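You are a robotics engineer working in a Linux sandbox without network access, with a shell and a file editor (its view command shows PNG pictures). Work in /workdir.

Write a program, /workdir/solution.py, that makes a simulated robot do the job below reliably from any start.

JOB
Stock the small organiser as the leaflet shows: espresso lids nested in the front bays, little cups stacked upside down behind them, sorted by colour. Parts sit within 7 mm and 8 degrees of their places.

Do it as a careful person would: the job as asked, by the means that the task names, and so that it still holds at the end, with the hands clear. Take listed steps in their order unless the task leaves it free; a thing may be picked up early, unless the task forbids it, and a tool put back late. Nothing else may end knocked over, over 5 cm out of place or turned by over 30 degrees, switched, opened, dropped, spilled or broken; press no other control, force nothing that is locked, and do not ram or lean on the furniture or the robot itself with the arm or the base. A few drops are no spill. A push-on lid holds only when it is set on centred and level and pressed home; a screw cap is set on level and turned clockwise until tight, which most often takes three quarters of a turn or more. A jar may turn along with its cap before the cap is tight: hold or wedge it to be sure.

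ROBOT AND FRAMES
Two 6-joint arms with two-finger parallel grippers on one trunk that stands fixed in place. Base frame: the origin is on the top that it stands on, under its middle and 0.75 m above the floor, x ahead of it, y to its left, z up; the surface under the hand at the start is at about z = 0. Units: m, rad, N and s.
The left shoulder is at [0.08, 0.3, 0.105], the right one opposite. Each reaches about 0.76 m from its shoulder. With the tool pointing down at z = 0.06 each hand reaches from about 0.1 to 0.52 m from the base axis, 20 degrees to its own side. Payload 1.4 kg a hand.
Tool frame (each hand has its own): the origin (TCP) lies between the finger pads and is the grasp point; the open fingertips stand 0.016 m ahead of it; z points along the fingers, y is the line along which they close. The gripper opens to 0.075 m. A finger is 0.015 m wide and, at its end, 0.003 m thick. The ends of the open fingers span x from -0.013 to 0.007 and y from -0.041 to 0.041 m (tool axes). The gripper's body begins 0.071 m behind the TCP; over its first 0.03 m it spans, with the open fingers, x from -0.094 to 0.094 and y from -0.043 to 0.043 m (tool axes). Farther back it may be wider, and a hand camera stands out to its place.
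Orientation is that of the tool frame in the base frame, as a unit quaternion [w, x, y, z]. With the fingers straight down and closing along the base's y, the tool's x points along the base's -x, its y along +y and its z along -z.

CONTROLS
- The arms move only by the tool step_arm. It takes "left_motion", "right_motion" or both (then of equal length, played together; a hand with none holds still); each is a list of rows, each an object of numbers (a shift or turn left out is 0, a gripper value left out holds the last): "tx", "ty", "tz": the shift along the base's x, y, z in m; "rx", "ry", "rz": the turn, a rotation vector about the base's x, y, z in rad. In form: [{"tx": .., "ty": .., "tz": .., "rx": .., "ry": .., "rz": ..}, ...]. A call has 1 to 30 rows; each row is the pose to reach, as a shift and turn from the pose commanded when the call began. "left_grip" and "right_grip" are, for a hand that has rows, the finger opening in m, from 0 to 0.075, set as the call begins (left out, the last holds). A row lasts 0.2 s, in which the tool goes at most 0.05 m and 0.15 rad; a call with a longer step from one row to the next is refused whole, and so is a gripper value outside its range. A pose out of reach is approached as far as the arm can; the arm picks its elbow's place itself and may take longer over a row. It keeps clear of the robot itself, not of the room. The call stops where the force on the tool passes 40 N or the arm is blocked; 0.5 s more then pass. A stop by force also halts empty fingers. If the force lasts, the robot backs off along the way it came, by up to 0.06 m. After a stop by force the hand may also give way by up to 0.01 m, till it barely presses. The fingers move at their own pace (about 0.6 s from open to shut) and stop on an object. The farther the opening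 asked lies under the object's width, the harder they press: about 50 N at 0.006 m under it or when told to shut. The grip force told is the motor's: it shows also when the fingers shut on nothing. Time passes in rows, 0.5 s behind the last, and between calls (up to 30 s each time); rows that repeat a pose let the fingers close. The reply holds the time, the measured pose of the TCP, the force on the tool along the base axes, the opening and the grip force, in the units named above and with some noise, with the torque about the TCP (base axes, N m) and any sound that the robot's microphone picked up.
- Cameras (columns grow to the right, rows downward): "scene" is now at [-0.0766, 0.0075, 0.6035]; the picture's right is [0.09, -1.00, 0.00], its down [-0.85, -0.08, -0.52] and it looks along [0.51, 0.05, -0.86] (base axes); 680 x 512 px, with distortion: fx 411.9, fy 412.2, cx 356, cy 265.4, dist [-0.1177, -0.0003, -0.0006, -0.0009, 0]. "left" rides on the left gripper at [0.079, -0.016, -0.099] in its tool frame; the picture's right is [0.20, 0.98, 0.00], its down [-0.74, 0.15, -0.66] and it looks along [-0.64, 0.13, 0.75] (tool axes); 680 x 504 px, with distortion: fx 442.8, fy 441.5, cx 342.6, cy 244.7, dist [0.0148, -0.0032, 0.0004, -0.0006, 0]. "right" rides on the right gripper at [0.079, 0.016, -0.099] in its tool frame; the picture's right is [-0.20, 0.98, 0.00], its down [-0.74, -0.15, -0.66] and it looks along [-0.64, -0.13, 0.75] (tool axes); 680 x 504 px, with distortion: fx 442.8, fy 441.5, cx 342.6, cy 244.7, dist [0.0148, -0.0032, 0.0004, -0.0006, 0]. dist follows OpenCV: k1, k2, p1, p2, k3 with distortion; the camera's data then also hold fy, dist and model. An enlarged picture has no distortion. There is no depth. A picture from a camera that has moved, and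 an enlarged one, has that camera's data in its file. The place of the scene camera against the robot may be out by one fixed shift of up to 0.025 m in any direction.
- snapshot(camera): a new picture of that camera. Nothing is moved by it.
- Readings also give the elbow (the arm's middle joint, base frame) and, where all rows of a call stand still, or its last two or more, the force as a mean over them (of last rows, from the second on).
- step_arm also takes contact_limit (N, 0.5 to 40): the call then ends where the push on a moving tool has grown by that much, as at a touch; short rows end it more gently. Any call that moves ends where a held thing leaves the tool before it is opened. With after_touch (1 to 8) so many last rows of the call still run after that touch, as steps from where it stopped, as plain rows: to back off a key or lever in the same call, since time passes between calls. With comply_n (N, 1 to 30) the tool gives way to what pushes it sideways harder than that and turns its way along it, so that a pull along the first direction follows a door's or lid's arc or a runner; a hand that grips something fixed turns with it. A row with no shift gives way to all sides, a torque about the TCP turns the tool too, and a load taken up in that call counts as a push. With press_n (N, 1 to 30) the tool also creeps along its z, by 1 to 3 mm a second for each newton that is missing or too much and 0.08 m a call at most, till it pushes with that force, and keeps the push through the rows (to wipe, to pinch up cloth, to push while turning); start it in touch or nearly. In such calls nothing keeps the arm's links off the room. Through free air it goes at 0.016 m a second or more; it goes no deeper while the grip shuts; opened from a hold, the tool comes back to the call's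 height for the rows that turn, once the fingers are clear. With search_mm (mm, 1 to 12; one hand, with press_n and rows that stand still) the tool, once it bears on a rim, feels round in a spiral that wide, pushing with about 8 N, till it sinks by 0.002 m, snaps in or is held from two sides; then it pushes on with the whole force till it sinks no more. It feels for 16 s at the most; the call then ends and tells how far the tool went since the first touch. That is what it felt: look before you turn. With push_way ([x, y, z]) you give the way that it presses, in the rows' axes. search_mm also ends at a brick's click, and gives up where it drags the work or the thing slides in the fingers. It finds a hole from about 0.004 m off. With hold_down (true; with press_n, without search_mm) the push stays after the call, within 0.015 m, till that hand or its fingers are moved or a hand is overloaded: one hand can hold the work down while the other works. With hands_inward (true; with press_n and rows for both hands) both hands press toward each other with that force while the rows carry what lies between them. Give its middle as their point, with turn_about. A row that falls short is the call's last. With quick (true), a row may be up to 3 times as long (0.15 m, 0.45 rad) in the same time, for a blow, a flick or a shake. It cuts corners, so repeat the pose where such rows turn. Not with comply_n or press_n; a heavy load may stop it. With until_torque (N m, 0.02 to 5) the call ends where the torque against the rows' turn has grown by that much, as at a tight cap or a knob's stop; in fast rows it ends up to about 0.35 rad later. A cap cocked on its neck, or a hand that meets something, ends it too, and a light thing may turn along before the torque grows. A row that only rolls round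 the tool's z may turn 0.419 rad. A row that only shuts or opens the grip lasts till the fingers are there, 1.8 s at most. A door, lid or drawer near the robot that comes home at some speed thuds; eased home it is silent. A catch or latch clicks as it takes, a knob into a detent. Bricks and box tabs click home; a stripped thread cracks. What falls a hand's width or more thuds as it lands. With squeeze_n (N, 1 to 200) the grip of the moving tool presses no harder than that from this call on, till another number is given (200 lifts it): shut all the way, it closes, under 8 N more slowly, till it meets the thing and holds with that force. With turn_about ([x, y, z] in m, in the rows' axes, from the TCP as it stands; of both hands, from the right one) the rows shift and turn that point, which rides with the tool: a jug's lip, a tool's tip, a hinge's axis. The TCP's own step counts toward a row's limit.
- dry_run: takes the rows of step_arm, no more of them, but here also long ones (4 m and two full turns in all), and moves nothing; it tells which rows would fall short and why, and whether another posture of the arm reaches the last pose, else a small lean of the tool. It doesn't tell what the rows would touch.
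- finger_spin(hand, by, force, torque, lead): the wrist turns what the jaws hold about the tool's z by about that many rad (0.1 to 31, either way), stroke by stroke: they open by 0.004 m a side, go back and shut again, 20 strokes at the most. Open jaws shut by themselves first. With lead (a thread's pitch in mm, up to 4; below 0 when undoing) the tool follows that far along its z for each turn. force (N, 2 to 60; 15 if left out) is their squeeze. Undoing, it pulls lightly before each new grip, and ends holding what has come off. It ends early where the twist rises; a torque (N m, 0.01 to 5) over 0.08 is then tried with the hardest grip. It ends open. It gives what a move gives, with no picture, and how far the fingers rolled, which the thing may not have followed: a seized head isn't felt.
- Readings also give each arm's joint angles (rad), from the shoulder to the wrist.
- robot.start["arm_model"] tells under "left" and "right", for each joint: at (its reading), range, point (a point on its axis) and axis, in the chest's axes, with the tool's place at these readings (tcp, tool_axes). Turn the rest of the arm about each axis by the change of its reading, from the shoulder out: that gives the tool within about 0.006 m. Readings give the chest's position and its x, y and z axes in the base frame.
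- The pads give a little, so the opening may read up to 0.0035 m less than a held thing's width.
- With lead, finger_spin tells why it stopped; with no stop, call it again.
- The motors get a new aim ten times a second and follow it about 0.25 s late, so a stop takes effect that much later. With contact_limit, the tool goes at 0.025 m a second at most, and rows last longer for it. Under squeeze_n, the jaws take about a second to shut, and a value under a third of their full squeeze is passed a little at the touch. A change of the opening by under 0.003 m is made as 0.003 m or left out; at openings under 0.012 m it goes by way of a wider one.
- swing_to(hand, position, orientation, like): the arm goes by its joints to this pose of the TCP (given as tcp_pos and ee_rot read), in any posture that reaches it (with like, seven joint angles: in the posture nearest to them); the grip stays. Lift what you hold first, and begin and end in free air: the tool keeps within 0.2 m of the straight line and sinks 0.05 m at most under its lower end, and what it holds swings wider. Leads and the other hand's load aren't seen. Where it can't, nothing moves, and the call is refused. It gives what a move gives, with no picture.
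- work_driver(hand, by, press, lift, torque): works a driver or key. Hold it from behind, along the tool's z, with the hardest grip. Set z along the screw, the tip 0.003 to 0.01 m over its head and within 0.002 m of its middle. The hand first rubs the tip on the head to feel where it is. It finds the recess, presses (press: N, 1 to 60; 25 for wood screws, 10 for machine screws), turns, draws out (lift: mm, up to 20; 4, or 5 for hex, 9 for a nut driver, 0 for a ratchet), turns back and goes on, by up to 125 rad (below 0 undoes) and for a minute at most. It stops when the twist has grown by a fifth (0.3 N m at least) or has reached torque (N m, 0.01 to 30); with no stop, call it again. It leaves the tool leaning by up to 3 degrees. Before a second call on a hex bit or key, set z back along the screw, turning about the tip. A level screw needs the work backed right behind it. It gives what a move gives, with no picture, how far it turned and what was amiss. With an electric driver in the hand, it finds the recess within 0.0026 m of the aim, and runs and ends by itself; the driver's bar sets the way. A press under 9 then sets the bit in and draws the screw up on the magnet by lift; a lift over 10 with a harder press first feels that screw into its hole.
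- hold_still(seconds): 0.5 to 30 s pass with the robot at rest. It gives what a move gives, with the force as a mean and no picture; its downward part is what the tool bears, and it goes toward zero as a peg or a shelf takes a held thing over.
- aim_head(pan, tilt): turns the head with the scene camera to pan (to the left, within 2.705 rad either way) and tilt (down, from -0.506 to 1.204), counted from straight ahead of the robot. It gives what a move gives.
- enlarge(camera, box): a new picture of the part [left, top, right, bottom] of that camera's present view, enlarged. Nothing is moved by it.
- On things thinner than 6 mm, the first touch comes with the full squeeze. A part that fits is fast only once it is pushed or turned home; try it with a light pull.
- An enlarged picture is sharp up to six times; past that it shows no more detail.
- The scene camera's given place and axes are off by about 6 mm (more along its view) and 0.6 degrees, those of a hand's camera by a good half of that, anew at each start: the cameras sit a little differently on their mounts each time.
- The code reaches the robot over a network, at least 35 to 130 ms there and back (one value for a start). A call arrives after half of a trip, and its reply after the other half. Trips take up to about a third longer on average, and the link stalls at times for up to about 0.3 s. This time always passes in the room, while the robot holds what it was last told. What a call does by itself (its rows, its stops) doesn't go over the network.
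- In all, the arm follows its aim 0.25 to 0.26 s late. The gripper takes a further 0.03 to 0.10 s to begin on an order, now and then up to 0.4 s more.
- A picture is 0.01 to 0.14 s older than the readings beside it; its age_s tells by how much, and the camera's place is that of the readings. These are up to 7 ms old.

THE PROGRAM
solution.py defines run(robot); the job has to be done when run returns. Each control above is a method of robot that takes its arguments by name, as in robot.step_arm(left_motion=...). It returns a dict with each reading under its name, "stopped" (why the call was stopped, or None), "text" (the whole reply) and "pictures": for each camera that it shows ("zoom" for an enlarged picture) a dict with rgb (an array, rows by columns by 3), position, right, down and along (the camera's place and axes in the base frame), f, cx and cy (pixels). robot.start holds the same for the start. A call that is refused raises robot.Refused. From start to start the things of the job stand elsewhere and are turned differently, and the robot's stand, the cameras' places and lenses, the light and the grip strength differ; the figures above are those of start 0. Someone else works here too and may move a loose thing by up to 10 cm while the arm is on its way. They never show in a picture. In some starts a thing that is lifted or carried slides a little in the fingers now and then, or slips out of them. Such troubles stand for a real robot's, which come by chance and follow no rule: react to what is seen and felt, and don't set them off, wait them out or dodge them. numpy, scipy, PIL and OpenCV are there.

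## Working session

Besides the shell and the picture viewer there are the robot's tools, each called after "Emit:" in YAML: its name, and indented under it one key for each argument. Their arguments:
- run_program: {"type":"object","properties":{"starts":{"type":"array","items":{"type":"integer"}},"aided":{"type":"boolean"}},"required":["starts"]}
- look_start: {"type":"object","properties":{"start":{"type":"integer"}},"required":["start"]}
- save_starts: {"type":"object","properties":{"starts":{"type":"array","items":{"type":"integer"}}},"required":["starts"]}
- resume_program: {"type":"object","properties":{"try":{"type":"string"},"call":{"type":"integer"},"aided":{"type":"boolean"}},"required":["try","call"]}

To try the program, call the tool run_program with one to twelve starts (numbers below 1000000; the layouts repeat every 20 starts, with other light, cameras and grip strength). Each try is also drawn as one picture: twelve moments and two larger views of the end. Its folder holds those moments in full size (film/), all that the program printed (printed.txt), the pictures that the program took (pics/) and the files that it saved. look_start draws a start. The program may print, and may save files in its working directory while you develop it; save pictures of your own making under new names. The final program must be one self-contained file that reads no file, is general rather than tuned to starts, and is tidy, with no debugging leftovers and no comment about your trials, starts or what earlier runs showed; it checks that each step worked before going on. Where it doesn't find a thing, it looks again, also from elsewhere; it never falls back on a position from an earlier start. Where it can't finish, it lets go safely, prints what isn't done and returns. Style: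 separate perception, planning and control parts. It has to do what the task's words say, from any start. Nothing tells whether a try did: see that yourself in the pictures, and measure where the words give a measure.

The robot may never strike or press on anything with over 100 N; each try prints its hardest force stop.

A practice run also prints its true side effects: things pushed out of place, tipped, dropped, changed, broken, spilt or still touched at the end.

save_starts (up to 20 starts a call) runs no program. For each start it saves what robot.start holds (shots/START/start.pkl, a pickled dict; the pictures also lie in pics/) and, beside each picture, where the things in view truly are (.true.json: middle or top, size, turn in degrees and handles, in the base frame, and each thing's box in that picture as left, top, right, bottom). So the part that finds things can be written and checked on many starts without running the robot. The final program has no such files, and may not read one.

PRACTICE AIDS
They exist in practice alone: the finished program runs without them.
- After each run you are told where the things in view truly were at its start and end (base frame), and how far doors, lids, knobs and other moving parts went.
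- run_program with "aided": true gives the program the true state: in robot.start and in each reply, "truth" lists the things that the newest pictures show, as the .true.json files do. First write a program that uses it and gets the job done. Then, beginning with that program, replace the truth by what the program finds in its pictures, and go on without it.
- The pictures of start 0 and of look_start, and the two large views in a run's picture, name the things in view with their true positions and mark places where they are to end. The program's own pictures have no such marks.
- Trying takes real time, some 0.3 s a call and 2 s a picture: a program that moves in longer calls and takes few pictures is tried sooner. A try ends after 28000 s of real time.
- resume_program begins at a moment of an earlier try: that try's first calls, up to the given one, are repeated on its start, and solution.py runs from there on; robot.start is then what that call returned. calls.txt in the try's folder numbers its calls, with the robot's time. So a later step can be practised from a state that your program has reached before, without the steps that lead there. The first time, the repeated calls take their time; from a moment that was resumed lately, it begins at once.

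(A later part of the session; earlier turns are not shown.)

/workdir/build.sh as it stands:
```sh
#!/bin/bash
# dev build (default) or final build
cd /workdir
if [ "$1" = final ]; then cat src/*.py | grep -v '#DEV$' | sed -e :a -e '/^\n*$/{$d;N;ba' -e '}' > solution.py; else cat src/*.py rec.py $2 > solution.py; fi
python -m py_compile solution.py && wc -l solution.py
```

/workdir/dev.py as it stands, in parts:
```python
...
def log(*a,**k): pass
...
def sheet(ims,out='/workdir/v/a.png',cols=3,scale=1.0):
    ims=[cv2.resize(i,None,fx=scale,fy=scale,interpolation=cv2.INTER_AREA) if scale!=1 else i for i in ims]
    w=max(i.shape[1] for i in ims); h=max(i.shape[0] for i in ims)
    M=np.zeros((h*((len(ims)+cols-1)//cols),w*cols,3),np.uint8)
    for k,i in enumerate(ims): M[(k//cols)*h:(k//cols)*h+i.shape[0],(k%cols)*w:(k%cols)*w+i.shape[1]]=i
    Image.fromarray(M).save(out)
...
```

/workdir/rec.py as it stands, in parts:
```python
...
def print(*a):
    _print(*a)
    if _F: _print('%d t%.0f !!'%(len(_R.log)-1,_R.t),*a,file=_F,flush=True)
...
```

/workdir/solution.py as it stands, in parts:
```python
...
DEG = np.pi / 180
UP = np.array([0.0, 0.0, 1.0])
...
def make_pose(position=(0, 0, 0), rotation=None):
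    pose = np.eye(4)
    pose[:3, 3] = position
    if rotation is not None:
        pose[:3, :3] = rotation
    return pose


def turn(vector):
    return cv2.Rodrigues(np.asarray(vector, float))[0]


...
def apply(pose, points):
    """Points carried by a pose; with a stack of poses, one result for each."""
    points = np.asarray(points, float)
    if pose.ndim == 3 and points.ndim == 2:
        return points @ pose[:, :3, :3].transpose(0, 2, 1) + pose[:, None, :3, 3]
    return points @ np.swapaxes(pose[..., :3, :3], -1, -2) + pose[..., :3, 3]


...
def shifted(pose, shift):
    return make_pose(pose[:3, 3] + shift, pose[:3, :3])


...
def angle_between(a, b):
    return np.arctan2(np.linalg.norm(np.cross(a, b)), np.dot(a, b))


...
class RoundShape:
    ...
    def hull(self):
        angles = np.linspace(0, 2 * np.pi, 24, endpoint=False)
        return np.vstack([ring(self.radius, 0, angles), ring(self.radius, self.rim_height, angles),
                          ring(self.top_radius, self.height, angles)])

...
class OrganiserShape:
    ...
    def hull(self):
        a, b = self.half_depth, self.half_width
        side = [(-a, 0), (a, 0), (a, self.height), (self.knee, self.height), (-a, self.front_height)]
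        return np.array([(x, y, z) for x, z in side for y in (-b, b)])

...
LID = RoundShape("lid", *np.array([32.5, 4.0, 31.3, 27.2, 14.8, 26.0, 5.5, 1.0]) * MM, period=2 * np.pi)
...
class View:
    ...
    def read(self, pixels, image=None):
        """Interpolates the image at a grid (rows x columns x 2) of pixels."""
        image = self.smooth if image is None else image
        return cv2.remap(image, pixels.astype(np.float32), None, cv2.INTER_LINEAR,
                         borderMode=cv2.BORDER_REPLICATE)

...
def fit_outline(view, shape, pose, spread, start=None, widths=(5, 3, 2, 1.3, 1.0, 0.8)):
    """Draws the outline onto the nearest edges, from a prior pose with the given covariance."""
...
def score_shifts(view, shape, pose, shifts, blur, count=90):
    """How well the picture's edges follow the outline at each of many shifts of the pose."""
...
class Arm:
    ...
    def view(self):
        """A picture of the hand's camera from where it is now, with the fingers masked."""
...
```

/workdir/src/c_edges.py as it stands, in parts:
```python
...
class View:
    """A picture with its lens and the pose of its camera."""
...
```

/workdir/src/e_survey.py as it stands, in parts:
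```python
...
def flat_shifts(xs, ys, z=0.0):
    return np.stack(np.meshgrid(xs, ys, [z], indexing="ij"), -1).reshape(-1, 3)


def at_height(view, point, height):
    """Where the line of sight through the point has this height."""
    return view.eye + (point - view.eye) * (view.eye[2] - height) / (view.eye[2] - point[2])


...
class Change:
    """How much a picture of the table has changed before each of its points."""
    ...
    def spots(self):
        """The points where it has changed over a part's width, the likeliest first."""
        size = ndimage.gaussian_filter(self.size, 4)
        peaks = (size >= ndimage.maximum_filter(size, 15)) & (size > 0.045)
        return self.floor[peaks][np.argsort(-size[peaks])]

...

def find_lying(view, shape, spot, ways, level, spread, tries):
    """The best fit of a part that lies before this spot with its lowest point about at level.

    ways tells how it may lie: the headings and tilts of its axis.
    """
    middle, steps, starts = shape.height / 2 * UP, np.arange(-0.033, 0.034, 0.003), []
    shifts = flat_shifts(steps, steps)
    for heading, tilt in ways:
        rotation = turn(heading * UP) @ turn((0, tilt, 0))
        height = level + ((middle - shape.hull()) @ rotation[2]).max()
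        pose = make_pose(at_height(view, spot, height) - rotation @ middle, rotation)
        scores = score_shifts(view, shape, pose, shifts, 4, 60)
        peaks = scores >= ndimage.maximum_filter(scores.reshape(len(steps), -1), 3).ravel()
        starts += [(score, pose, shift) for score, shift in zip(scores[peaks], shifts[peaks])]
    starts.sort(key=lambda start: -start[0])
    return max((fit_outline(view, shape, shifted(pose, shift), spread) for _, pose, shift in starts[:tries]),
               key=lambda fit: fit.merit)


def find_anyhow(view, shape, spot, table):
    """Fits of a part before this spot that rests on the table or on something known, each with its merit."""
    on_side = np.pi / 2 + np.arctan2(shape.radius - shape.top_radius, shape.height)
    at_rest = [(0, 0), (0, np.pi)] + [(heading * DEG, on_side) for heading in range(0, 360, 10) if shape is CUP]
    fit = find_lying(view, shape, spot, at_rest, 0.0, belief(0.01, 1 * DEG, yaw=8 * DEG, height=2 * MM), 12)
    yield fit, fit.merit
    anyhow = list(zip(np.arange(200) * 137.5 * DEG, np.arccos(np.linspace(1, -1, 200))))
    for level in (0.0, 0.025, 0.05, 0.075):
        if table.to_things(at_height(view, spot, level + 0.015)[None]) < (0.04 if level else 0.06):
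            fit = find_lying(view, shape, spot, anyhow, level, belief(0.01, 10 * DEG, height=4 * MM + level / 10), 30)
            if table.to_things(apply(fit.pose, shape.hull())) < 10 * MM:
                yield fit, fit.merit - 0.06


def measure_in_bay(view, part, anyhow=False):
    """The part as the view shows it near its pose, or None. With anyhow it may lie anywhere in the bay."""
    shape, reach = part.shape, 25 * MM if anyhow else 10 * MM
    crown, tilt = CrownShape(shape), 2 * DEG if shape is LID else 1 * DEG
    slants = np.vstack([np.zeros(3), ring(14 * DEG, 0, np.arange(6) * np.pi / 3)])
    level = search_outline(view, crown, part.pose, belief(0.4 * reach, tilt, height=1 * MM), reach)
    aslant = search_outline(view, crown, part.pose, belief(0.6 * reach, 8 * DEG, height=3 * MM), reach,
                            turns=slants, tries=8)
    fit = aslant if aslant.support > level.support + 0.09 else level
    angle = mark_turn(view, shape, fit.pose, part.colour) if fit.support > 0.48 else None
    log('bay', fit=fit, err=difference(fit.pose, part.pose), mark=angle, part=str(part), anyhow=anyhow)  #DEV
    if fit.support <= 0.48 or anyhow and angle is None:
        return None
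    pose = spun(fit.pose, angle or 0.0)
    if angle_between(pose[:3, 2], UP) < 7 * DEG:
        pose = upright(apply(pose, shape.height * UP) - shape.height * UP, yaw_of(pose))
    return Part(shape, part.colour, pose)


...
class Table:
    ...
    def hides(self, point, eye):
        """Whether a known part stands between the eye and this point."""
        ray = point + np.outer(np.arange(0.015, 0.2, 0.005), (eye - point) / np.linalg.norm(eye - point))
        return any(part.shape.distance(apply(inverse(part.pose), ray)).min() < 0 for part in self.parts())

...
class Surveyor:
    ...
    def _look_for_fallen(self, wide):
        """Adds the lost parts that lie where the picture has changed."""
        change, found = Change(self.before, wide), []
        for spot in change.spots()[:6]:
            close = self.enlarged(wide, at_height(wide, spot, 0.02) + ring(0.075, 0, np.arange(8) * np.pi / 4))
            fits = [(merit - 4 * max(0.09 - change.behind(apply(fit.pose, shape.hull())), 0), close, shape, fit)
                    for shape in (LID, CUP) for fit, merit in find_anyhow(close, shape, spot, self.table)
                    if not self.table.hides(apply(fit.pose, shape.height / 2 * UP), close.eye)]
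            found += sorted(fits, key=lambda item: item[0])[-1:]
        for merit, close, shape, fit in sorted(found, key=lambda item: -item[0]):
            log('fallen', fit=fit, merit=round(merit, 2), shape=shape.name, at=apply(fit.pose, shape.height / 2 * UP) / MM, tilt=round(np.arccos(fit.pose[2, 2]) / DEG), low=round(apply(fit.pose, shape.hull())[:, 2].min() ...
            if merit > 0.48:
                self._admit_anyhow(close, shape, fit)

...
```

```bash
cd /workdir; ls runs | tail -30; grep -n '!!\|fallen' runs/026*/dev.txt | cut -c1-260 | head -80
```

```text
019_start49
019_start53
019_start54
019_start55
019_start56
019_start57
019_start58
019_start59
019_start60
019_start61
020_start1
021_start1
022_start49
023_start49
024_start42
024_start44
025_start62
025_start64
025_start66
025_start69
026_start70
026_start71
026_start72
026_start73
026_start74
026_start75
026_start76
026_start77
026_start78
026_start79
runs/026_start70/dev.txt:189:236 t359 !! Trying again, because the black lid has slid in the fingers.
runs/026_start70/dev.txt:463:518 t805 !! Trying again, because the white lid has slid in the fingers.
runs/026_start71/dev.txt:56:86 t137 fallen s0.77 v1.00 {'merit': 0.71, 'shape': 'lid', 'at': array([353.6, 289. ,  35.9]), 'tilt': 63, 'low': 4}
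runs/026_start71/dev.txt:57:86 t137 fallen s0.37 v1.00 {'merit': 0.37, 'shape': 'cup', 'at': array([124.8, -15.4,  29.9]), 'tilt': 1, 'low': -2}
runs/026_start71/dev.txt:224:273 t438 fallen s0.75 v1.00 {'merit': 0.75, 'shape': 'lid', 'at': array([130.2, -25.4,   3.3]), 'tilt': 2, 'low': -5}
runs/026_start71/dev.txt:225:273 t438 fallen s0.16 v1.00 {'merit': np.float32(0.03), 'shape': 'cup', 'at': array([ 292.7, -266.6,   26.8]), 'tilt': 98, 'low': 0}
runs/026_start72/dev.txt:56:87 t142 fallen s0.73 v1.00 {'merit': np.float32(0.58), 'shape': 'lid', 'at': array([369.8, 304. ,  35.5]), 'tilt': 119, 'low': 8}
runs/026_start72/dev.txt:57:87 t142 fallen s0.64 v1.00 {'merit': 0.58, 'shape': 'lid', 'at': array([422.5, 307.3,  30. ]), 'tilt': 119, 'low': 3}
runs/026_start72/dev.txt:58:87 t142 fallen s0.31 v1.00 {'merit': 0.31, 'shape': 'lid', 'at': array([150.4, -34.7,   8. ]), 'tilt': 179, 'low': 0}
runs/026_start72/dev.txt:59:87 t142 fallen s0.47 v1.00 {'merit': np.float32(0.25), 'shape': 'cup', 'at': array([ 61.6, 305.2,  25.3]), 'tilt': 99, 'low': -2}
runs/026_start72/dev.txt:60:87 t142 fallen s0.29 v1.00 {'merit': np.float32(0.12), 'shape': 'cup', 'at': array([ 88.6, 310.6,  28.1]), 'tilt': 98, 'low': 1}
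runs/026_start72/dev.txt:331:390 t665 !! Trying again, because the white lid at (0.355, 0.189) is not there.
runs/026_start72/dev.txt:333:396 t672 fallen s0.61 v1.00 {'merit': 0.61, 'shape': 'lid', 'at': array([283.4, 186.3,   9.5]), 'tilt': 1, 'low': 2}
runs/026_start72/dev.txt:334:396 t672 fallen s0.45 v1.00 {'merit': 0.45, 'shape': 'cup', 'at': array([338.8, 162.2,  25.7]), 'tilt': 99, 'low': -2}
runs/026_start73/dev.txt:8:29 t49 fallen s0.58 v1.00 {'merit': np.float32(0.31), 'shape': 'lid', 'at': array([292.3, 136. ,  56.9]), 'tilt': 77, 'low': 24}
runs/026_start73/dev.txt:9:29 t49 fallen s0.33 v1.00 {'merit': np.float32(0.17), 'shape': 'cup', 'at': array([106.1, 388.8,  26.5]), 'tilt': 95, 'low': -2}
runs/026_start73/dev.txt:16:56 t98 fallen s0.49 v1.00 {'merit': np.float32(0.29), 'shape': 'cup', 'at': array([  54. , -285.2,   24.4]), 'tilt': 99, 'low': -3}
runs/026_start73/dev.txt:17:56 t98 fallen s0.31 v1.00 {'merit': np.float32(0.15), 'shape': 'cup', 'at': array([  80.7, -290.5,   27.2]), 'tilt': 98, 'low': 0}
runs/026_start73/dev.txt:18:56 t98 fallen s0.35 v1.00 {'merit': np.float32(0.14), 'shape': 'cup', 'at': array([ 109.9, -396.3,   25.8]), 'tilt': 96, 'low': -2}
runs/026_start73/dev.txt:19:56 t98 fallen s0.29 v1.00 {'merit': np.float32(0.05), 'shape': 'cup', 'at': array([ 322.1, -404.4,   26.2]), 'tilt': 98, 'low': -1}
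runs/026_start73/dev.txt:20:56 t98 fallen s0.30 v1.00 {'merit': np.float32(0.03), 'shape': 'cup', 'at': array([ 274.7, -332.4,   25.2]), 'tilt': 99, 'low': -2}
runs/026_start73/dev.txt:21:56 t98 fallen s0.21 v1.00 {'merit': np.float32(0.02), 'shape': 'lid', 'at': array([ 190.1, -419.6,    7. ]), 'tilt': 0, 'low': -1}
runs/026_start73/dev.txt:64:132 t198 fallen s0.78 v1.00 {'merit': 0.78, 'shape': 'cup', 'at': array([152.3,   6. ,  28.8]), 'tilt': 2, 'low': -3}
runs/026_start73/dev.txt:65:132 t198 fallen s0.79 v1.00 {'merit': np.float32(0.73), 'shape': 'lid', 'at': array([539.4,  39.7,  28. ]), 'tilt': 46, 'low': -1}
runs/026_start73/dev.txt:66:132 t198 fallen s0.69 v1.00 {'merit': np.float32(0.57), 'shape': 'lid', 'at': array([602.3, -87.2, 100.6]), 'tilt': 144, 'low': 79}
runs/026_start73/dev.txt:67:132 t198 fallen s0.67 v1.00 {'merit': np.float32(0.53), 'shape': 'lid', 'at': array([464.7, 324. ,  32.3]), 'tilt': 121, 'low': 5}
runs/026_start73/dev.txt:68:132 t198 fallen s0.65 v1.00 {'merit': np.float32(0.53), 'shape': 'lid', 'at': array([537.2,  53.3,  80.2]), 'tilt': 43, 'low': 53}
runs/026_start73/dev.txt:69:132 t198 fallen s0.64 v1.00 {'merit': np.float32(0.39), 'shape': 'lid', 'at': array([533.7, 193.7,  84.7]), 'tilt': 98, 'low': 53}
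runs/026_start73/dev.txt:225:300 t556 !! Trying again, because the black lid at (0.228, -0.140) is not there.
runs/026_start73/dev.txt:227:306 t562 fallen s0.95 v1.00 {'merit': 0.95, 'shape': 'lid', 'at': array([198.1, -69. ,   6.8]), 'tilt': 1, 'low': -1}
runs/026_start73/dev.txt:228:306 t562 fallen s0.14 v1.00 {'merit': np.float32(0.12), 'shape': 'cup', 'at': array([ 190.6, -125.8,   26.9]), 'tilt': 98, 'low': 0}
runs/026_start74/dev.txt:8:21 t34 fallen s0.45 v1.00 {'merit': np.float32(0.27), 'shape': 'cup', 'at': array([ 71.1, 332.3,  25.5]), 'tilt': 100, 'low': -2}
runs/026_start74/dev.txt:9:21 t34 fallen s0.32 v1.00 {'merit': np.float32(0.11), 'shape': 'cup', 'at': array([146.9, 412.7,  25.3]), 'tilt': 98, 'low': -1}
runs/026_start74/dev.txt:59:94 t138 fallen s0.78 v1.00 {'merit': 0.78, 'shape': 'cup', 'at': array([169.4, -14.3,  29.1]), 'tilt': 1, 'low': -2}
runs/026_start74/dev.txt:60:94 t138 fallen s0.61 v1.00 {'merit': 0.55, 'shape': 'lid', 'at': array([467.6, 329. ,  31.7]), 'tilt': 61, 'low': 0}
runs/026_start74/dev.txt:61:94 t138 fallen s0.66 v1.00 {'merit': np.float32(0.49), 'shape': 'lid', 'at': array([381.1, 310.9,  33.3]), 'tilt': 119, 'low': 6}
runs/026_start74/dev.txt:62:94 t138 fallen s0.47 v1.00 {'merit': np.float32(0.26), 'shape': 'cup', 'at': array([ 70.9, 314.3,  23.9]), 'tilt': 100, 'low': -4}
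runs/026_start74/dev.txt:63:94 t138 fallen s0.26 v1.00 {'merit': np.float32(0.06), 'shape': 'cup', 'at': array([ 87.3, 304.6,  27.3]), 'tilt': 98, 'low': 1}
runs/026_start74/dev.txt:423:478 t769 !! Trying again, because the left arm stopped: stopped in row 3 (left hand): the held thing left the tool; the commanded pose is now the measured one.
runs/026_start74/dev.txt:425:480 t770 !! Drawing back again, because the white lid is not in the hand.
runs/026_start74/dev.txt:427:486 t777 fallen s0.54 v1.00 {'merit': np.float32(0.53), 'shape': 'lid', 'at': array([171.5, -14.9,   6.2]), 'tilt': 1, 'low': -2}
runs/026_start74/dev.txt:428:486 t777 fallen s0.20 v1.00 {'merit': np.float32(0.17), 'shape': 'cup', 'at': array([235.2, 271.5,  26.7]), 'tilt': 98, 'low': 0}
runs/026_start75/dev.txt:56:84 t133 fallen s0.73 v1.00 {'merit': 0.67, 'shape': 'lid', 'at': array([361.8, 292.3,  34.4]), 'tilt': 118, 'low': 7}
runs/026_start75/dev.txt:57:84 t133 fallen s0.67 v1.00 {'merit': 0.61, 'shape': 'lid', 'at': array([403.9, 292.4,  33.6]), 'tilt': 118, 'low': 6}
runs/026_start75/dev.txt:58:84 t133 fallen s0.39 v1.00 {'merit': 0.39, 'shape': 'lid', 'at': array([128.7, -15.3,   6.7]), 'tilt': 179, 'low': -1}
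runs/026_start75/dev.txt:64:88 t169 !! Trying again, because the white cup at (0.130, -0.016) is not there.
runs/026_start75/dev.txt:66:94 t176 fallen s0.58 v1.00 {'merit': 0.58, 'shape': 'cup', 'at': array([ 95.8, -75.6,  31.5]), 'tilt': 1, 'low': 0}
runs/026_start75/dev.txt:67:94 t176 fallen s0.31 v1.00 {'merit': 0.31, 'shape': 'cup', 'at': array([ 63.6, -15. ,  26.5]), 'tilt': 98, 'low': 0}
runs/026_start76/dev.txt:56:89 t145 fallen s0.77 v1.00 {'merit': 0.77, 'shape': 'cup', 'at': array([129.8, -14.8,  29.6]), 'tilt': 2, 'low': -2}
runs/026_start76/dev.txt:57:89 t145 fallen s0.73 v1.00 {'merit': np.float32(0.65), 'shape': 'lid', 'at': array([346.4, 296.8,  35.7]), 'tilt': 118, 'low': 8}
runs/026_start76/dev.txt:58:89 t145 fallen s0.68 v1.00 {'merit': 0.62, 'shape': 'lid', 'at': array([391.7, 297.4,  34.4]), 'tilt': 118, 'low': 7}
runs/026_start77/dev.txt:56:88 t141 fallen s0.85 v1.00 {'merit': 0.85, 'shape': 'cup', 'at': array([171.8,   4.1,  28.8]), 'tilt': 1, 'low': -3}
runs/026_start77/dev.txt:57:88 t141 fallen s0.75 v1.00 {'merit': np.float32(0.69), 'shape': 'lid', 'at': array([390.6, 309.8,  34.7]), 'tilt': 119, 'low': 7}
runs/026_start77/dev.txt:58:88 t141 fallen s0.64 v1.00 {'merit': 0.58, 'shape': 'lid', 'at': array([456.1, 312.2,  30.2]), 'tilt': 119, 'low': 3}
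runs/026_start77/dev.txt:59:88 t141 fallen s0.16 v1.00 {'merit': np.float32(-0.07), 'shape': 'cup', 'at': array([204.4, 415.5,  27.1]), 'tilt': 97, 'low': 0}
runs/026_start77/dev.txt:227:276 t451 fallen s0.95 v1.00 {'merit': 0.95, 'shape': 'lid', 'at': array([173. ,  -4.5,   6.9]), 'tilt': 1, 'low': -1}
runs/026_start77/dev.txt:228:276 t451 fallen s0.14 v1.00 {'merit': np.float32(0.01), 'shape': 'cup', 'at': array([ 323.1, -247.4,   26.6]), 'tilt': 98, 'low': 0}
runs/026_start78/dev.txt:7:16 t34 !! Trying again, because the organiser is not where it was.
runs/026_start79/dev.txt:57:90 t133 fallen s0.62 v1.00 {'merit': 0.56, 'shape': 'lid', 'at': array([437.7, 307.4,  32.8]), 'tilt': 63, 'low': 1}
runs/026_start79/dev.txt:58:90 t133 fallen s0.67 v1.00 {'merit': np.float32(0.48), 'shape': 'lid', 'at': array([372.3, 290.5,  33.5]), 'tilt': 118, 'low': 6}
runs/026_start79/dev.txt:59:90 t133 fallen s0.42 v1.00 {'merit': 0.42, 'shape': 'cup', 'at': array([148. , -32.8,  31.1]), 'tilt': 1, 'low': 0}
runs/026_start79/dev.txt:60:90 t133 fallen s0.28 v1.00 {'merit': np.float32(0.04), 'shape': 'cup', 'at': array([ 93. , 359.2,  28.4]), 'tilt': 96, 'low': 1}
```

```bash
cd /workdir; cat rec.py; cat dev.py; cat restore.py; cat state.py; cat t64.py; ls runs/026_start70* | head -30
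```

```text
# ---- dev recording
import pickle as _pk, time as _tm
class Rec:
    def __init__(s,robot):
        s._r=robot; s.start=robot.start; s.Refused=robot.Refused; s.log=[('start',{},robot.start)]; s.truth=robot.start.get('truth'); s.t=0
    def __getattr__(s,n):
        f=getattr(s._r,n)
        def g(**a):
            r=f(**a); s.log.append((n,a,r)); s.t=r.get('time_s',s.t)
            if r.get('truth'): s.truth=r['truth']
            return r
        return g
    def save(s): _pk.dump(s.log,open('log.pkl','wb'))
np.set_printoptions(precision=1,suppress=True,linewidth=200)
def md(d): return np.r_[d[:3]/MM,d[3:]/DEG]
_R=None; _F=None; _print=print
def print(*a):
    _print(*a)
    if _F: _print('%d t%.0f !!'%(len(_R.log)-1,_R.t),*a,file=_F,flush=True)
def log(tag,fit=None,err=None,arm=None,move=None,table=None,**k):
    o=['%d t%.0f'%(len(_R.log)-1,_R.t) if _R else '',tag]
    if fit is not None: o.append('s%.2f v%.2f'%(fit.support,fit.seen))
    if err is not None: o.append(str(md(err)))
    if arm is not None: o.append('gap %.1f/%.1f Fz %.1f'%(arm.gap/MM,arm.state[arm.name+'_grip_force'],arm.state[arm.name+'_force'][2]))
    if 'mark' in k: m=k.pop('mark'); o.append('mark '+('None' if m is None else '%.0f'%(m/DEG)))
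    if move is not None:
        G=move.part.pose@move.grasp; Q=(move.target or move.part).pose@move.grasp; yaw=lambda G: np.arctan2(-G[0,1],G[1,1])/DEG
        o.append('%s %s lean %.0f yaw %.0f -> %.0f %s cost %.1f'%(move.part,move.hand,np.arctan2(-move.grasp[2,0],-move.grasp[2,2])/DEG,yaw(G),yaw(Q),'UP world lean %.0f side %.0f'%(np.arctan2(-G[2,0],-G[2,2])/DEG,np.arcsin(G[2,1])/DEG) if move.target is None else 'BAY' if move.target.bay else move.target.pose[:2,3]/MM,move.cost))
    if table is not None:
        o.append('org %s %.1f loose %d all %s'%(table.organiser[:2,3]/MM,yaw_of(table.organiser)/DEG,len(table.loose),not table.lost()))
    if k: o.append(str(k))
    if tag in('SEAT','survey') and _R and _R.truth:
        T=_R.truth if isinstance(_R.truth,list) else _R.truth['things']
        org=[t for t in T if t['name']=='small organiser']
        if org and tag=='survey':
            O=upright((*org[0]['centre'][:2],0),(org[0]['yaw']+90)*DEG)
            for t in T:
                if t['name'] in('espresso lid','little paper cup'):
                    p=apply(inverse(O),t['centre'])/MM
                    if abs(p[0])<80 and abs(p[1])<101: o.append('\n      TRUE %s %s z %.0f yaw %.0f tilt %s'%(t['name'][-3:],np.array([p[0]-np.sign(p[0])*38.3,p[1]-np.sign(p[1])*49.5]),t['foot_top_z'][0]*1000,t['yaw']-org[0]['yaw'],t['tilt']))
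                    elif t['tilt']>3: o.append('\n      TRUE TIPPED %s'%t)
    _print(*o,file=_F,flush=True)
_run=run
def run(robot):
    global _R,_F
    _R=Rec(robot); _F=open('dev.txt','w')
    try: _run(_R)
    finally: _R.save()
import pickle, json, sys, glob, os, dataclasses
exec(''.join(open(f).read() for f in sorted(glob.glob('/workdir/src/*.py'))))
def log(*a,**k): pass
from PIL import Image
from scipy.optimize import least_squares
np.set_printoptions(precision=2,suppress=True,linewidth=170)
def loadlog(d): return {n:e for n,e in pickle.load(open(f'/workdir/runs/{d}/log.pkl','rb')) if 'pic' in e}
def toolpose(e,h):
    q=e[h+'_ee_rot']; return make_pose(e[h+'_tcp_pos'],Rotation.from_quat([q[1],q[2],q[3],q[0]]).as_matrix())
def draw(view,items,gamma=0.7,scale=1):
    im=(255*(view.rgb/255)**gamma).astype(np.uint8)
    im[view.open==0]=(im[view.open==0]*0.6+np.array([0,0,70])).astype(np.uint8)
    im=cv2.resize(im,None,fx=scale,fy=scale,interpolation=cv2.INTER_CUBIC)
    for it in items:
        shape,pose=it[:2]; col=it[2] if len(it)>2 else (255,0,0)
        _,px,_=outline_in(view,shape,pose)
        for p in px:
            if np.abs(p).max()<3000: cv2.circle(im,tuple(np.rint(((p+0.5)*scale-0.5)*16).astype(int)),14,col,-1,cv2.LINE_AA,4)
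    return im
def sheet(ims,out='/workdir/v/a.png',cols=3,scale=1.0):
    ims=[cv2.resize(i,None,fx=scale,fy=scale,interpolation=cv2.INTER_AREA) if scale!=1 else i for i in ims]
    w=max(i.shape[1] for i in ims); h=max(i.shape[0] for i in ims)
    M=np.zeros((h*((len(ims)+cols-1)//cols),w*cols,3),np.uint8)
    for k,i in enumerate(ims): M[(k//cols)*h:(k//cols)*h+i.shape[0],(k%cols)*w:(k%cols)*w+i.shape[1]]=i
    Image.fromarray(M).save(out)
def label(im,t,at=(5,20),s=0.55):
    cv2.putText(im,t,at,0,s,(0,0,0),3); cv2.putText(im,t,at,0,s,(255,255,0),1); return im
def mmdeg(d): return np.r_[d[:3]/MM,d[3:]/DEG]
def nominal(h):
    s=1 if h=='right' else -1
    R=np.array([[-s*0.2030,0.9792,0],[-0.7384,-s*0.1531,-0.6569],[-0.6432,-s*0.1334,0.7540]]).T
    return make_pose([0.079,s*0.0162,-0.0996],Rotation.from_matrix(R).as_matrix())
U=np.array([MM,MM,MM,DEG,DEG,DEG])
def shapefit(items,mk,v,vsig,iters=4,reach=3):
    """items: [view,arg,key,pose,prior,sig]; joint GN on shape + pose per key"""
    v0=v.copy(); keys=sorted({i[2] for i in items}); poses={i[2]:i[3] for i in items}; pri={i[2]:(i[4],i[5]) for i in items}
    n=len(v)
    for it in range(iters):
        N=n+6*len(keys); H=np.zeros((N,N)); g=np.zeros(N); rs=[]
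        for view,arg,key,*_ in items:
            pose=poses[key]; pts,px,nr=outline_in(view,mk(v,arg),pose)
            off,stg=edges_across(view,px,nr,reach); w=stg*np.exp(-0.5*(off/(reach*0.6))**2); k=w.argmax(1); ar=np.arange(len(k))
            r=off[ar,k]; W=((w.max(1)>0.3)&view.shows(px))/(1+(r/1.0)**2)/4
            J=np.zeros((len(r),N))
            for j in range(n):
                for e in (1e-3,-1e-3,1e-5):
                    v2=v.copy(); v2[j]+=e; p2=outline_in(view,mk(v2,arg),pose)[1]
                    if p2.shape==px.shape and np.abs(p2-px).max()<1: J[:,j]=((p2-px)*nr).sum(1)/e; break
            o=n+6*keys.index(key)
            for j in range(6):
                d=np.zeros(6); d[j]=1e-3*U[j]
                J[:,o+j]=((view.project(apply(moved(pose,d)@inverse(pose),pts))-px)*nr).sum(1)/1e-3
            H+=J.T@(J*W[:,None]); g+=J.T@(W*r); rs.append(r[W>0])
        H[:n,:n]+=np.diag(1/vsig**2); g[:n]+=(v0-v)/vsig**2
        for k in keys:
            o=n+6*keys.index(k); s=np.array(pri[k][1]); H[o:o+6,o:o+6]+=np.diag(1/s**2); g[o:o+6]+=mmdeg(difference(pri[k][0],poses[k]))/s**2
        d=np.linalg.solve(H,g); v=v+d[:n]
        for k in keys: o=n+6*keys.index(k); poses[k]=moved(poses[k],d[o:o+6]*U)
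    print(v,'+-',np.sqrt(np.diag(np.linalg.inv(H))[:n]),'res',np.median(np.abs(np.concatenate(rs))),len(np.concatenate(rs)))
    return v,poses
class Replay:
    class Refused(Exception): pass
    def __init__(s,d):
        s.rec=pickle.load(open(glob.glob(f'/workdir/runs/{d}*/log.pkl')[0],'rb')); s.start=s.rec[0][2]; s.k=0
    def __getattr__(s,n):
        def g(**a):
            s.k+=1
            if s.k>=len(s.rec): raise SystemExit('end of log')
            assert s.rec[s.k][0]==n,(s.k,n,s.rec[s.k][0])
            return s.rec[s.k][2]
        return g


def restore(robot,S):
    """dev: a Job in a dumped state"""
    now=robot.start; robot.start=S['start']; job=Job(robot); robot.start=now
    SH={'lid':LID,'cup':CUP}; P=lambda p:Part(SH[p[0]],p[1],p[2]); t=job.table
    t.organiser,t.clutter=S['organiser'],S['clutter']; t.fixtures=dict(zip(t.fixtures,S['fixtures'])); t.loose=[P(p) for p in S['loose']]
    t.stocked={b:[P(p) for p in ps] for b,ps in zip(LEAFLET,S['stocked'])}
    s=job.surveyor; s.aim,s.lift,s.twist=S['aim'],S['lift'],S['twist']; s.before=s._view(S['wide'])
    for h,a in job.arms.items(): a.model.errors,a.model.spread,a.mount=S['arms'][h]; a.state=now; a.mount_measured=True
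    job.uncalibrated=[]; job.away=S['away'] and job.arms[S['away']]; job.in_hand=S['in_hand']; job.way_out=S['way_out']
    job.held=S['held'] and Move(S['held'][0],P(S['held'][1]),S['held'][2],None,0)
    job.planner=Planner(t,{h:a.model for h,a in job.arms.items()},job.failures)
    return job
# state.py solution run call... : replays a run with the program that made it; dumps the Job's state before those calls' successors
import sys,pickle,glob,os
src=open(sys.argv[1]).read(); os.makedirs('/tmp/rp',exist_ok=True); d=sys.argv[2]; calls=sorted(map(int,sys.argv[3:]))
G={'__name__':'__main__'}; exec(src,G); J=[]
_i=G['Job'].__init__
def init(s,r): J.append(s); _i(s,r)
G['Job'].__init__=init
def dump(k,rec):
    j=J[0]; t=j.table; P=lambda p:(p.shape.name,p.colour,p.pose)
    wide=[(i,r['pictures']['scene']) for i,(n,a,r) in enumerate(rec[:k+1]) if n=='snapshot' and a['camera']=='scene']
    S=dict(organiser=t.organiser,fixtures=list(t.fixtures.values()),loose=[P(p) for p in t.loose],stocked=[[P(p) for p in t.stocked[b]] for b in G['LEAFLET']],clutter=t.clutter,
      aim=j.surveyor.aim,lift=j.surveyor.lift,twist=j.surveyor.twist,wide=wide[-1][1],start=rec[0][2],arms={h:(a.model.errors,a.model.spread,a.mount) for h,a in j.arms.items()},
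      away=j.away and j.away.name,held=j.held and (j.held.hand,P(j.held.part),j.held.grasp),in_hand=j.in_hand,way_out=j.way_out,reply=rec[k][2])
    pickle.dump(S,open(f'/workdir/runs/{d}/state{k}.pkl','wb')); print('dumped',k,wide[-1][0],flush=True)
class Replay:
    class Refused(Exception): pass
    def __init__(s,d):
        s.rec=pickle.load(open(f'/workdir/runs/{d}/log.pkl','rb')); s.start=s.rec[0][2]; s.k=0
    def __getattr__(s,n):
        def g(**a):
            if s.k in calls: dump(s.k,s.rec)
            s.k+=1
            if s.k>calls[-1] or s.k>=len(s.rec) or s.rec[s.k][0]!=n: raise SystemExit('end of log %d'%s.k)
            return s.rec[s.k][2]
        return g
G['Rec'].save=lambda s:0; os.chdir('/tmp/rp')
try: G['run'](Replay(d))
except SystemExit as e: print(e)
from dev import *
import dev,time
exec(open('restore.py').read())
class Rb:
    class Refused(Exception): pass
S=pickle.load(open(sys.argv[1],'rb')); r=Rb(); r.start=S['reply']; job=restore(r,S); t=job.table
def show(move):
    G=move.part.pose@move.grasp; Q=(move.target or move.part).pose@move.grasp; yaw=lambda G: np.arctan2(-G[0,1],G[1,1])/DEG
    print('%s %s lean %.0f yaw %.0f -> %.0f %s cost %.1f'%(move.part,move.hand,np.arctan2(-move.grasp[2,0],-move.grasp[2,2])/DEG,yaw(G),yaw(Q),'UP world lean %.0f side %.0f'%(np.arctan2(-G[2,0],-G[2,2])/DEG,np.arcsin(G[2,1])/DEG) if move.target is None else move.target.pose[:2,3]/MM,move.cost))
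if '64' in sys.argv[1]:
    ax=np.array([0.1378-0.144,-0.1421+0.112,0]); pose=make_pose((0.144,-0.112,0.0305),turn(np.arctan2(ax[1],ax[0])*UP)@turn((0,98*DEG,0))); part=Part(CUP,'white',pose,True,np.zeros(3))
else: part=Part(LID,'black',make_pose((0.225,-0.004,0.0208),turn((0,np.pi,0))),True,np.zeros(3))
for it in range(3):
    t.fallen=[part]; P=Planner(t,{h:a.model for h,a in job.arms.items()},[]); t0=time.time(); m=P.next_move(LEAFLET[0]); show(m); print('%.1fs'%(time.time()-t0))
    t.fallen=[]; P=Planner(t,{h:a.model for h,a in job.arms.items()},[]); d=P.setting_down(m); show(d)
    tool,sh=rolling(part.shape,inverse(m.grasp),d.target.pose,d.grasp); p=tool@inverse(m.grasp); tilt=np.arccos(p[2,2])/DEG; print('tilt',tilt,'drag',sh/MM)
    if sh.any() or tilt<35: break
    h=np.arctan2(p[1,2],p[0,2]); part=Part(part.shape,part.colour,make_pose(p[:3,3]*(1,1,0)+(0.0305 if part.shape is CUP else 0.0148)*UP,turn(h*UP)@turn((0,(98 if part.shape is CUP else 180)*DEG,0))),True,np.zeros(3))
calls.txt
dev.txt
film
film.png
log.pkl
pics
printed.txt
solution.py
```

```bash
cd /workdir; cat > t65.py <<'E'
from dev import *
d=sys.argv[1]; k=int(sys.argv[2])
rec=pickle.load(open(f'runs/{d}/log.pkl','rb'))
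w=[(i,r['pictures']['scene']) for i,(n,a,r) in enumerate(rec[:k+1]) if n=='snapshot' and a['camera']=='scene']
print([i for i,_ in w])
a,b=View(w[-2][1]),View(w[-1][1])
c=Change(a,b); print(c.spots()[:8])
diff=np.clip(128+(np.log(b.smooth+20)-np.log(a.smooth+20))*600,0,255).astype(np.uint8)
z=[r['pictures']['zoom']['rgb'] for n,_,r in rec[w[-1][0]:k+1] if n=='enlarge']
sheet([np.array(w[-2][1]['rgb']),np.array(w[-1][1]['rgb']),diff]+[np.array(x) for x in z[1:4]],cols=3,scale=0.8)
E
export OMP_NUM_THREADS=1; python t65.py 026_start77 88
```

```text
[6, 18, 20, 28, 30, 58, 83]
[[0.14 0.01 0.  ]
 [0.43 0.3  0.  ]
 [0.5  0.34 0.  ]
 [0.22 0.44 0.  ]
 [0.29 0.44 0.  ]]
```

View /workdir/v/a.png

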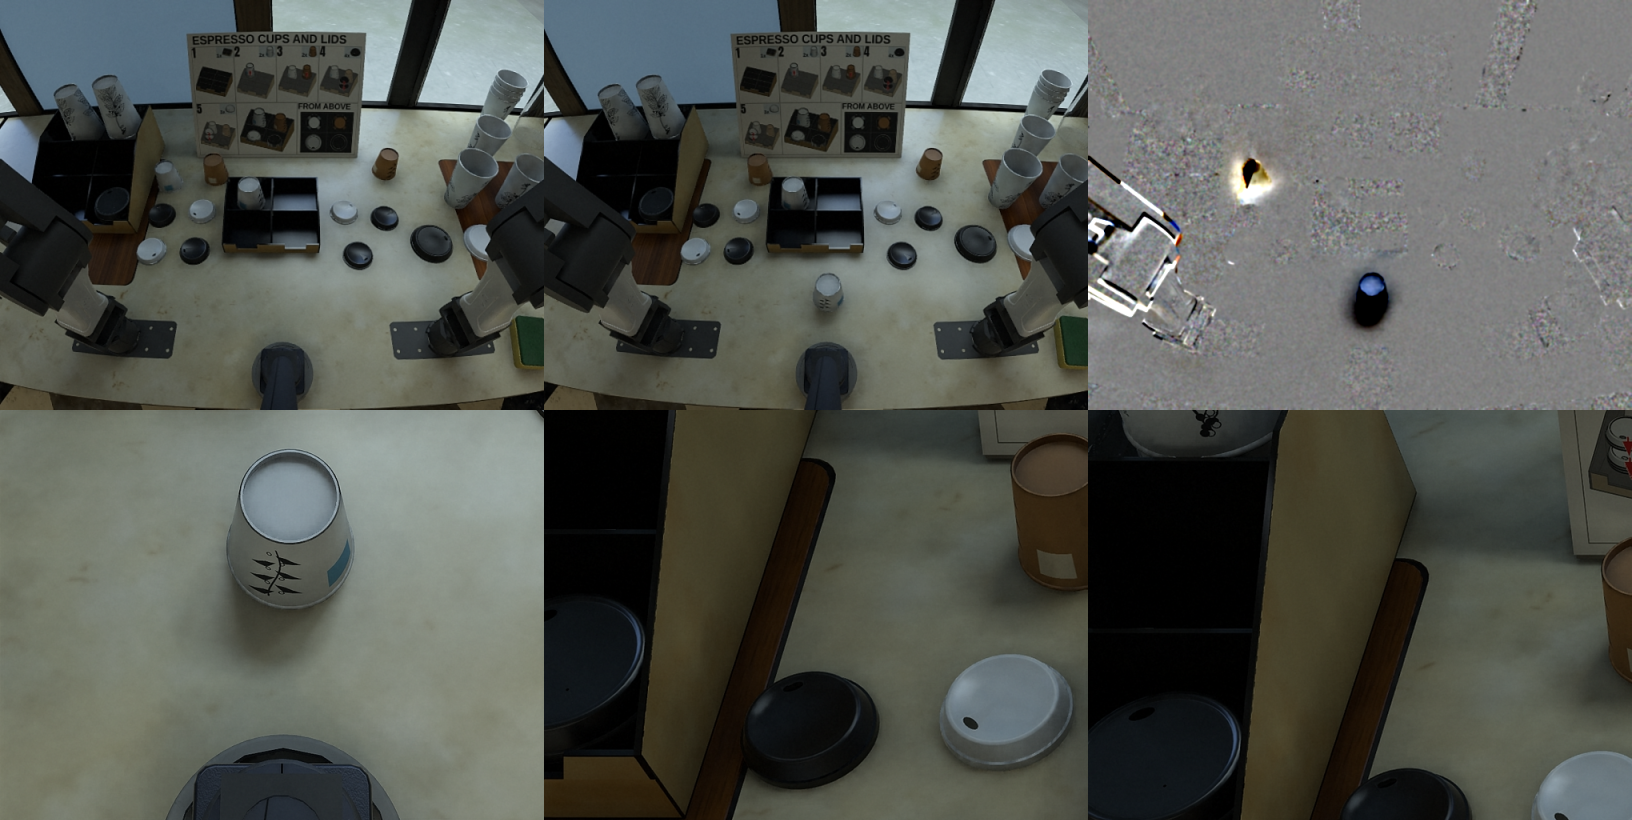

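```bash
cd /workdir; cp -r src /tmp/src_026; python - <<'E'
p='src/e_survey.py'; s=open(p).read()
old=s[s.index('def find_lying('):s.index('def measure_in_bay(')]
new='''def edge_on(view, shape, pose):
    """Whether it is a lid that would show as little more than straight lines, which any long edge bears out."""
    return shape is LID and abs(angle_between(pose[:3, 2], view.eye - pose[:3, 3]) - np.pi / 2) < 15 * DEG


def find_lying(view, shape, spot, ways, level, spread, tries):
    """The best fit of a part that lies before this spot with its lowest point about at level.

    ways tells how it may lie: the headings and tilts of its axis.
    """
    middle, steps, starts = shape.height / 2 * UP, np.arange(-0.033, 0.034, 0.003), []
    shifts = flat_shifts(steps, steps)
    for heading, tilt in ways:
        rotation = turn(heading * UP) @ turn((0, tilt, 0))
        height = level + ((middle - shape.hull()) @ rotation[2]).max()
        pose = make_pose(at_height(view, spot, height) - rotation @ middle, rotation)
        if not edge_on(view, shape, pose):
            scores = score_shifts(view, shape, pose, shifts, 4, 60)
            peaks = scores >= ndimage.maximum_filter(scores.reshape(len(steps), -1), 3).ravel()
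            starts += [(score, pose, shift) for score, shift in zip(scores[peaks], shifts[peaks])]
    starts.sort(key=lambda start: -start[0])
    fits = [fit_outline(view, shape, shifted(pose, shift), spread) for _, pose, shift in starts[:tries]]
    return max(fits, key=lambda fit: fit.merit - edge_on(view, shape, fit.pose))


'''+s[s.index('def find_anyhow('):s.index('def measure_in_bay(')]
s=s.replace(old,new)
s=s.replace('''                    if not self.table.hides(apply(fit.pose, shape.height / 2 * UP), close.eye)]''','''                    if not self.table.hides(apply(fit.pose, shape.height / 2 * UP), close.eye)
                    and not edge_on(close, shape, fit.pose)]''')
open(p,'w').write(s)
E
./build.sh dev; cp solution.py /tmp/sol_new.py
cat > replay.py <<'E'
# replay.py solution run lastcall : replays a run's replies to a program; dev.txt in /tmp/rp_<run>
import sys,pickle,os
src=open(sys.argv[1]).read(); d=sys.argv[2]; last=int(sys.argv[3]); os.makedirs('/tmp/rp_'+d,exist_ok=True)
G={'__name__':'__main__'}; exec(src,G)
class Replay:
    class Refused(Exception): pass
    def __init__(s,d):
        s.rec=pickle.load(open(f'/workdir/runs/{d}/log.pkl','rb')); s.start=s.rec[0][2]; s.k=0
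    def __getattr__(s,n):
        def g(**a):
            s.k+=1
            if s.k>last or s.k>=len(s.rec) or s.rec[s.k][0]!=n: raise SystemExit('end of log %d'%s.k)
            return s.rec[s.k][2]
        return g
G['Rec'].save=lambda s:0; os.chdir('/tmp/rp_'+d)
try: G['run'](Replay(d))
except SystemExit as e: print(d,e)
E
export OMP_NUM_THREADS=1
( for a in 71:90 73:135 75:96 79:92; do python replay.py /tmp/sol_new.py 026_start${a%:*} ${a#*:}; done ) &
( for a in 72:90 74:96 76:92 77:90; do python replay.py /tmp/sol_new.py 026_start${a%:*} ${a#*:}; done ) ; wait
grep -h fallen /tmp/rp_026*/dev.txt | cut -c1-200
```

```text
2167 solution.py
026_start71 end of log 91
026_start72 end of log 91
026_start74 end of log 97
026_start76 end of log 93
026_start73 end of log 136
026_start77 end of log 91
Trying again, because the white cup at (0.130, -0.016) is not there.
026_start75 end of log 97
026_start79 end of log 93
86 t137 fallen s0.52 v1.00 {'merit': 0.46, 'shape': 'cup', 'at': array([372.8, 263.8,  33.8]), 'tilt': 117, 'low': 0}
86 t137 fallen s0.37 v1.00 {'merit': 0.37, 'shape': 'cup', 'at': array([124.8, -15.4,  29.9]), 'tilt': 1, 'low': -2}
87 t142 fallen s0.57 v1.00 {'merit': np.float32(0.43), 'shape': 'cup', 'at': array([427.1, 331.7,  31.9]), 'tilt': 114, 'low': -1}
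87 t142 fallen s0.45 v1.00 {'merit': 0.39, 'shape': 'cup', 'at': array([391.7, 273.9,  41.7]), 'tilt': 61, 'low': 0}
87 t142 fallen s0.31 v1.00 {'merit': 0.31, 'shape': 'lid', 'at': array([150.4, -34.7,   8. ]), 'tilt': 179, 'low': 0}
87 t142 fallen s0.47 v1.00 {'merit': np.float32(0.25), 'shape': 'cup', 'at': array([ 61.6, 305.2,  25.3]), 'tilt': 99, 'low': -2}
87 t142 fallen s0.29 v1.00 {'merit': np.float32(0.12), 'shape': 'cup', 'at': array([ 88.6, 310.6,  28.1]), 'tilt': 98, 'low': 1}
29 t49 fallen s0.52 v1.00 {'merit': np.float32(0.26), 'shape': 'cup', 'at': array([313. , 117.8,  35.6]), 'tilt': 77, 'low': -1}
29 t49 fallen s0.33 v1.00 {'merit': np.float32(0.17), 'shape': 'cup', 'at': array([106.1, 388.8,  26.5]), 'tilt': 95, 'low': -2}
56 t98 fallen s0.49 v1.00 {'merit': np.float32(0.29), 'shape': 'cup', 'at': array([  54. , -285.2,   24.4]), 'tilt': 99, 'low': -3}
56 t98 fallen s0.31 v1.00 {'merit': np.float32(0.15), 'shape': 'cup', 'at': array([  80.7, -290.5,   27.2]), 'tilt': 98, 'low': 0}
56 t98 fallen s0.35 v1.00 {'merit': np.float32(0.14), 'shape': 'cup', 'at': array([ 109.9, -396.3,   25.8]), 'tilt': 96, 'low': -2}
56 t98 fallen s0.29 v1.00 {'merit': np.float32(0.05), 'shape': 'cup', 'at': array([ 322.1, -404.4,   26.2]), 'tilt': 98, 'low': -1}
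56 t98 fallen s0.30 v1.00 {'merit': np.float32(0.03), 'shape': 'cup', 'at': array([ 274.7, -332.4,   25.2]), 'tilt': 99, 'low': -2}
56 t98 fallen s0.21 v1.00 {'merit': np.float32(0.02), 'shape': 'lid', 'at': array([ 190.1, -419.6,    7. ]), 'tilt': 0, 'low': -1}
132 t198 fallen s0.78 v1.00 {'merit': 0.78, 'shape': 'cup', 'at': array([152.3,   6. ,  28.8]), 'tilt': 2, 'low': -3}
132 t198 fallen s0.57 v1.00 {'merit': np.float32(0.43), 'shape': 'cup', 'at': array([614.6, -82.4,  62.8]), 'tilt': 144, 'low': 25}
132 t198 fallen s0.51 v1.00 {'merit': np.float32(0.42), 'shape': 'cup', 'at': array([583.9,  84.6,  25.5]), 'tilt': 96, 'low': -2}
132 t198 fallen s0.48 v1.00 {'merit': np.float32(0.38), 'shape': 'cup', 'at': array([593.7,  84.6,  28.1]), 'tilt': 97, 'low': 1}
132 t198 fallen s0.48 v1.00 {'merit': np.float32(0.31), 'shape': 'cup', 'at': array([546.6, 183.3,  35.2]), 'tilt': 134, 'low': -3}
132 t198 fallen s0.27 v1.00 {'merit': np.float32(0.2), 'shape': 'cup', 'at': array([473.2, 275.2,  26.7]), 'tilt': 98, 'low': 0}
21 t34 fallen s0.45 v1.00 {'merit': np.float32(0.27), 'shape': 'cup', 'at': array([ 71.1, 332.3,  25.5]), 'tilt': 100, 'low': -2}
21 t34 fallen s0.32 v1.00 {'merit': np.float32(0.11), 'shape': 'cup', 'at': array([146.9, 412.7,  25.3]), 'tilt': 98, 'low': -1}
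94 t138 fallen s0.78 v1.00 {'merit': 0.78, 'shape': 'cup', 'at': array([169.4, -14.3,  29.1]), 'tilt': 1, 'low': -2}
94 t138 fallen s0.56 v1.00 {'merit': np.float32(0.43), 'shape': 'cup', 'at': array([425.4, 322.8,  59.8]), 'tilt': 115, 'low': 26}
94 t138 fallen s0.46 v1.00 {'merit': 0.4, 'shape': 'cup', 'at': array([398.1, 264.6,  34.8]), 'tilt': 118, 'low': 0}
94 t138 fallen s0.47 v1.00 {'merit': np.float32(0.26), 'shape': 'cup', 'at': array([ 70.9, 314.3,  23.9]), 'tilt': 100, 'low': -4}
94 t138 fallen s0.26 v1.00 {'merit': np.float32(0.06), 'shape': 'cup', 'at': array([ 87.3, 304.6,  27.3]), 'tilt': 98, 'low': 1}
84 t133 fallen s0.57 v1.00 {'merit': np.float32(0.45), 'shape': 'cup', 'at': array([408.6, 309.2,  50.3]), 'tilt': 114, 'low': 17}
84 t133 fallen s0.49 v1.00 {'merit': 0.43, 'shape': 'cup', 'at': array([373.5, 246.7,  34.9]), 'tilt': 117, 'low': 1}
84 t133 fallen s0.39 v1.00 {'merit': 0.39, 'shape': 'lid', 'at': array([128.7, -15.3,   6.7]), 'tilt': 179, 'low': -1}
94 t176 fallen s0.58 v1.00 {'merit': 0.58, 'shape': 'cup', 'at': array([ 95.8, -75.6,  31.5]), 'tilt': 1, 'low': 0}
94 t176 fallen s0.31 v1.00 {'merit': 0.31, 'shape': 'cup', 'at': array([ 63.6, -15. ,  26.5]), 'tilt': 98, 'low': 0}
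89 t145 fallen s0.77 v1.00 {'merit': 0.77, 'shape': 'cup', 'at': array([129.8, -14.8,  29.6]), 'tilt': 2, 'low': -2}
89 t145 fallen s0.52 v1.00 {'merit': np.float32(0.43), 'shape': 'cup', 'at': array([390.5, 306.4,  64.6]), 'tilt': 63, 'low': 23}
89 t145 fallen s0.48 v1.00 {'merit': 0.42, 'shape': 'cup', 'at': array([363.6, 251.9,  35.2]), 'tilt': 117, 'low': 1}
88 t141 fallen s0.85 v1.00 {'merit': 0.85, 'shape': 'cup', 'at': array([171.8,   4.1,  28.8]), 'tilt': 1, 'low': -3}
88 t141 fallen s0.57 v1.00 {'merit': np.float32(0.48), 'shape': 'cup', 'at': array([432.1, 324.1,  56.3]), 'tilt': 114, 'low': 23}
88 t141 fallen s0.50 v1.00 {'merit': 0.44, 'shape': 'cup', 'at': array([406.3, 282.3,  35.7]), 'tilt': 119, 'low': 1}
88 t141 fallen s0.16 v1.00 {'merit': np.float32(-0.07), 'shape': 'cup', 'at': array([204.4, 415.5,  27.1]), 'tilt': 97, 'low': 0}
90 t133 fallen s0.57 v1.00 {'merit': np.float32(0.45), 'shape': 'cup', 'at': array([405.3, 292.5,  72.7]), 'tilt': 64, 'low': 31}
90 t133 fallen s0.42 v1.00 {'merit': 0.42, 'shape': 'cup', 'at': array([148. , -32.8,  31.1]), 'tilt': 1, 'low': 0}
90 t133 fallen s0.44 v1.00 {'merit': 0.38, 'shape': 'cup', 'at': array([389.2, 259.4,  42.3]), 'tilt': 63, 'low': 1}
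90 t133 fallen s0.28 v1.00 {'merit': np.float32(0.04), 'shape': 'cup', 'at': array([ 93. , 359.2,  28.4]), 'tilt': 96, 'low': 1}
```

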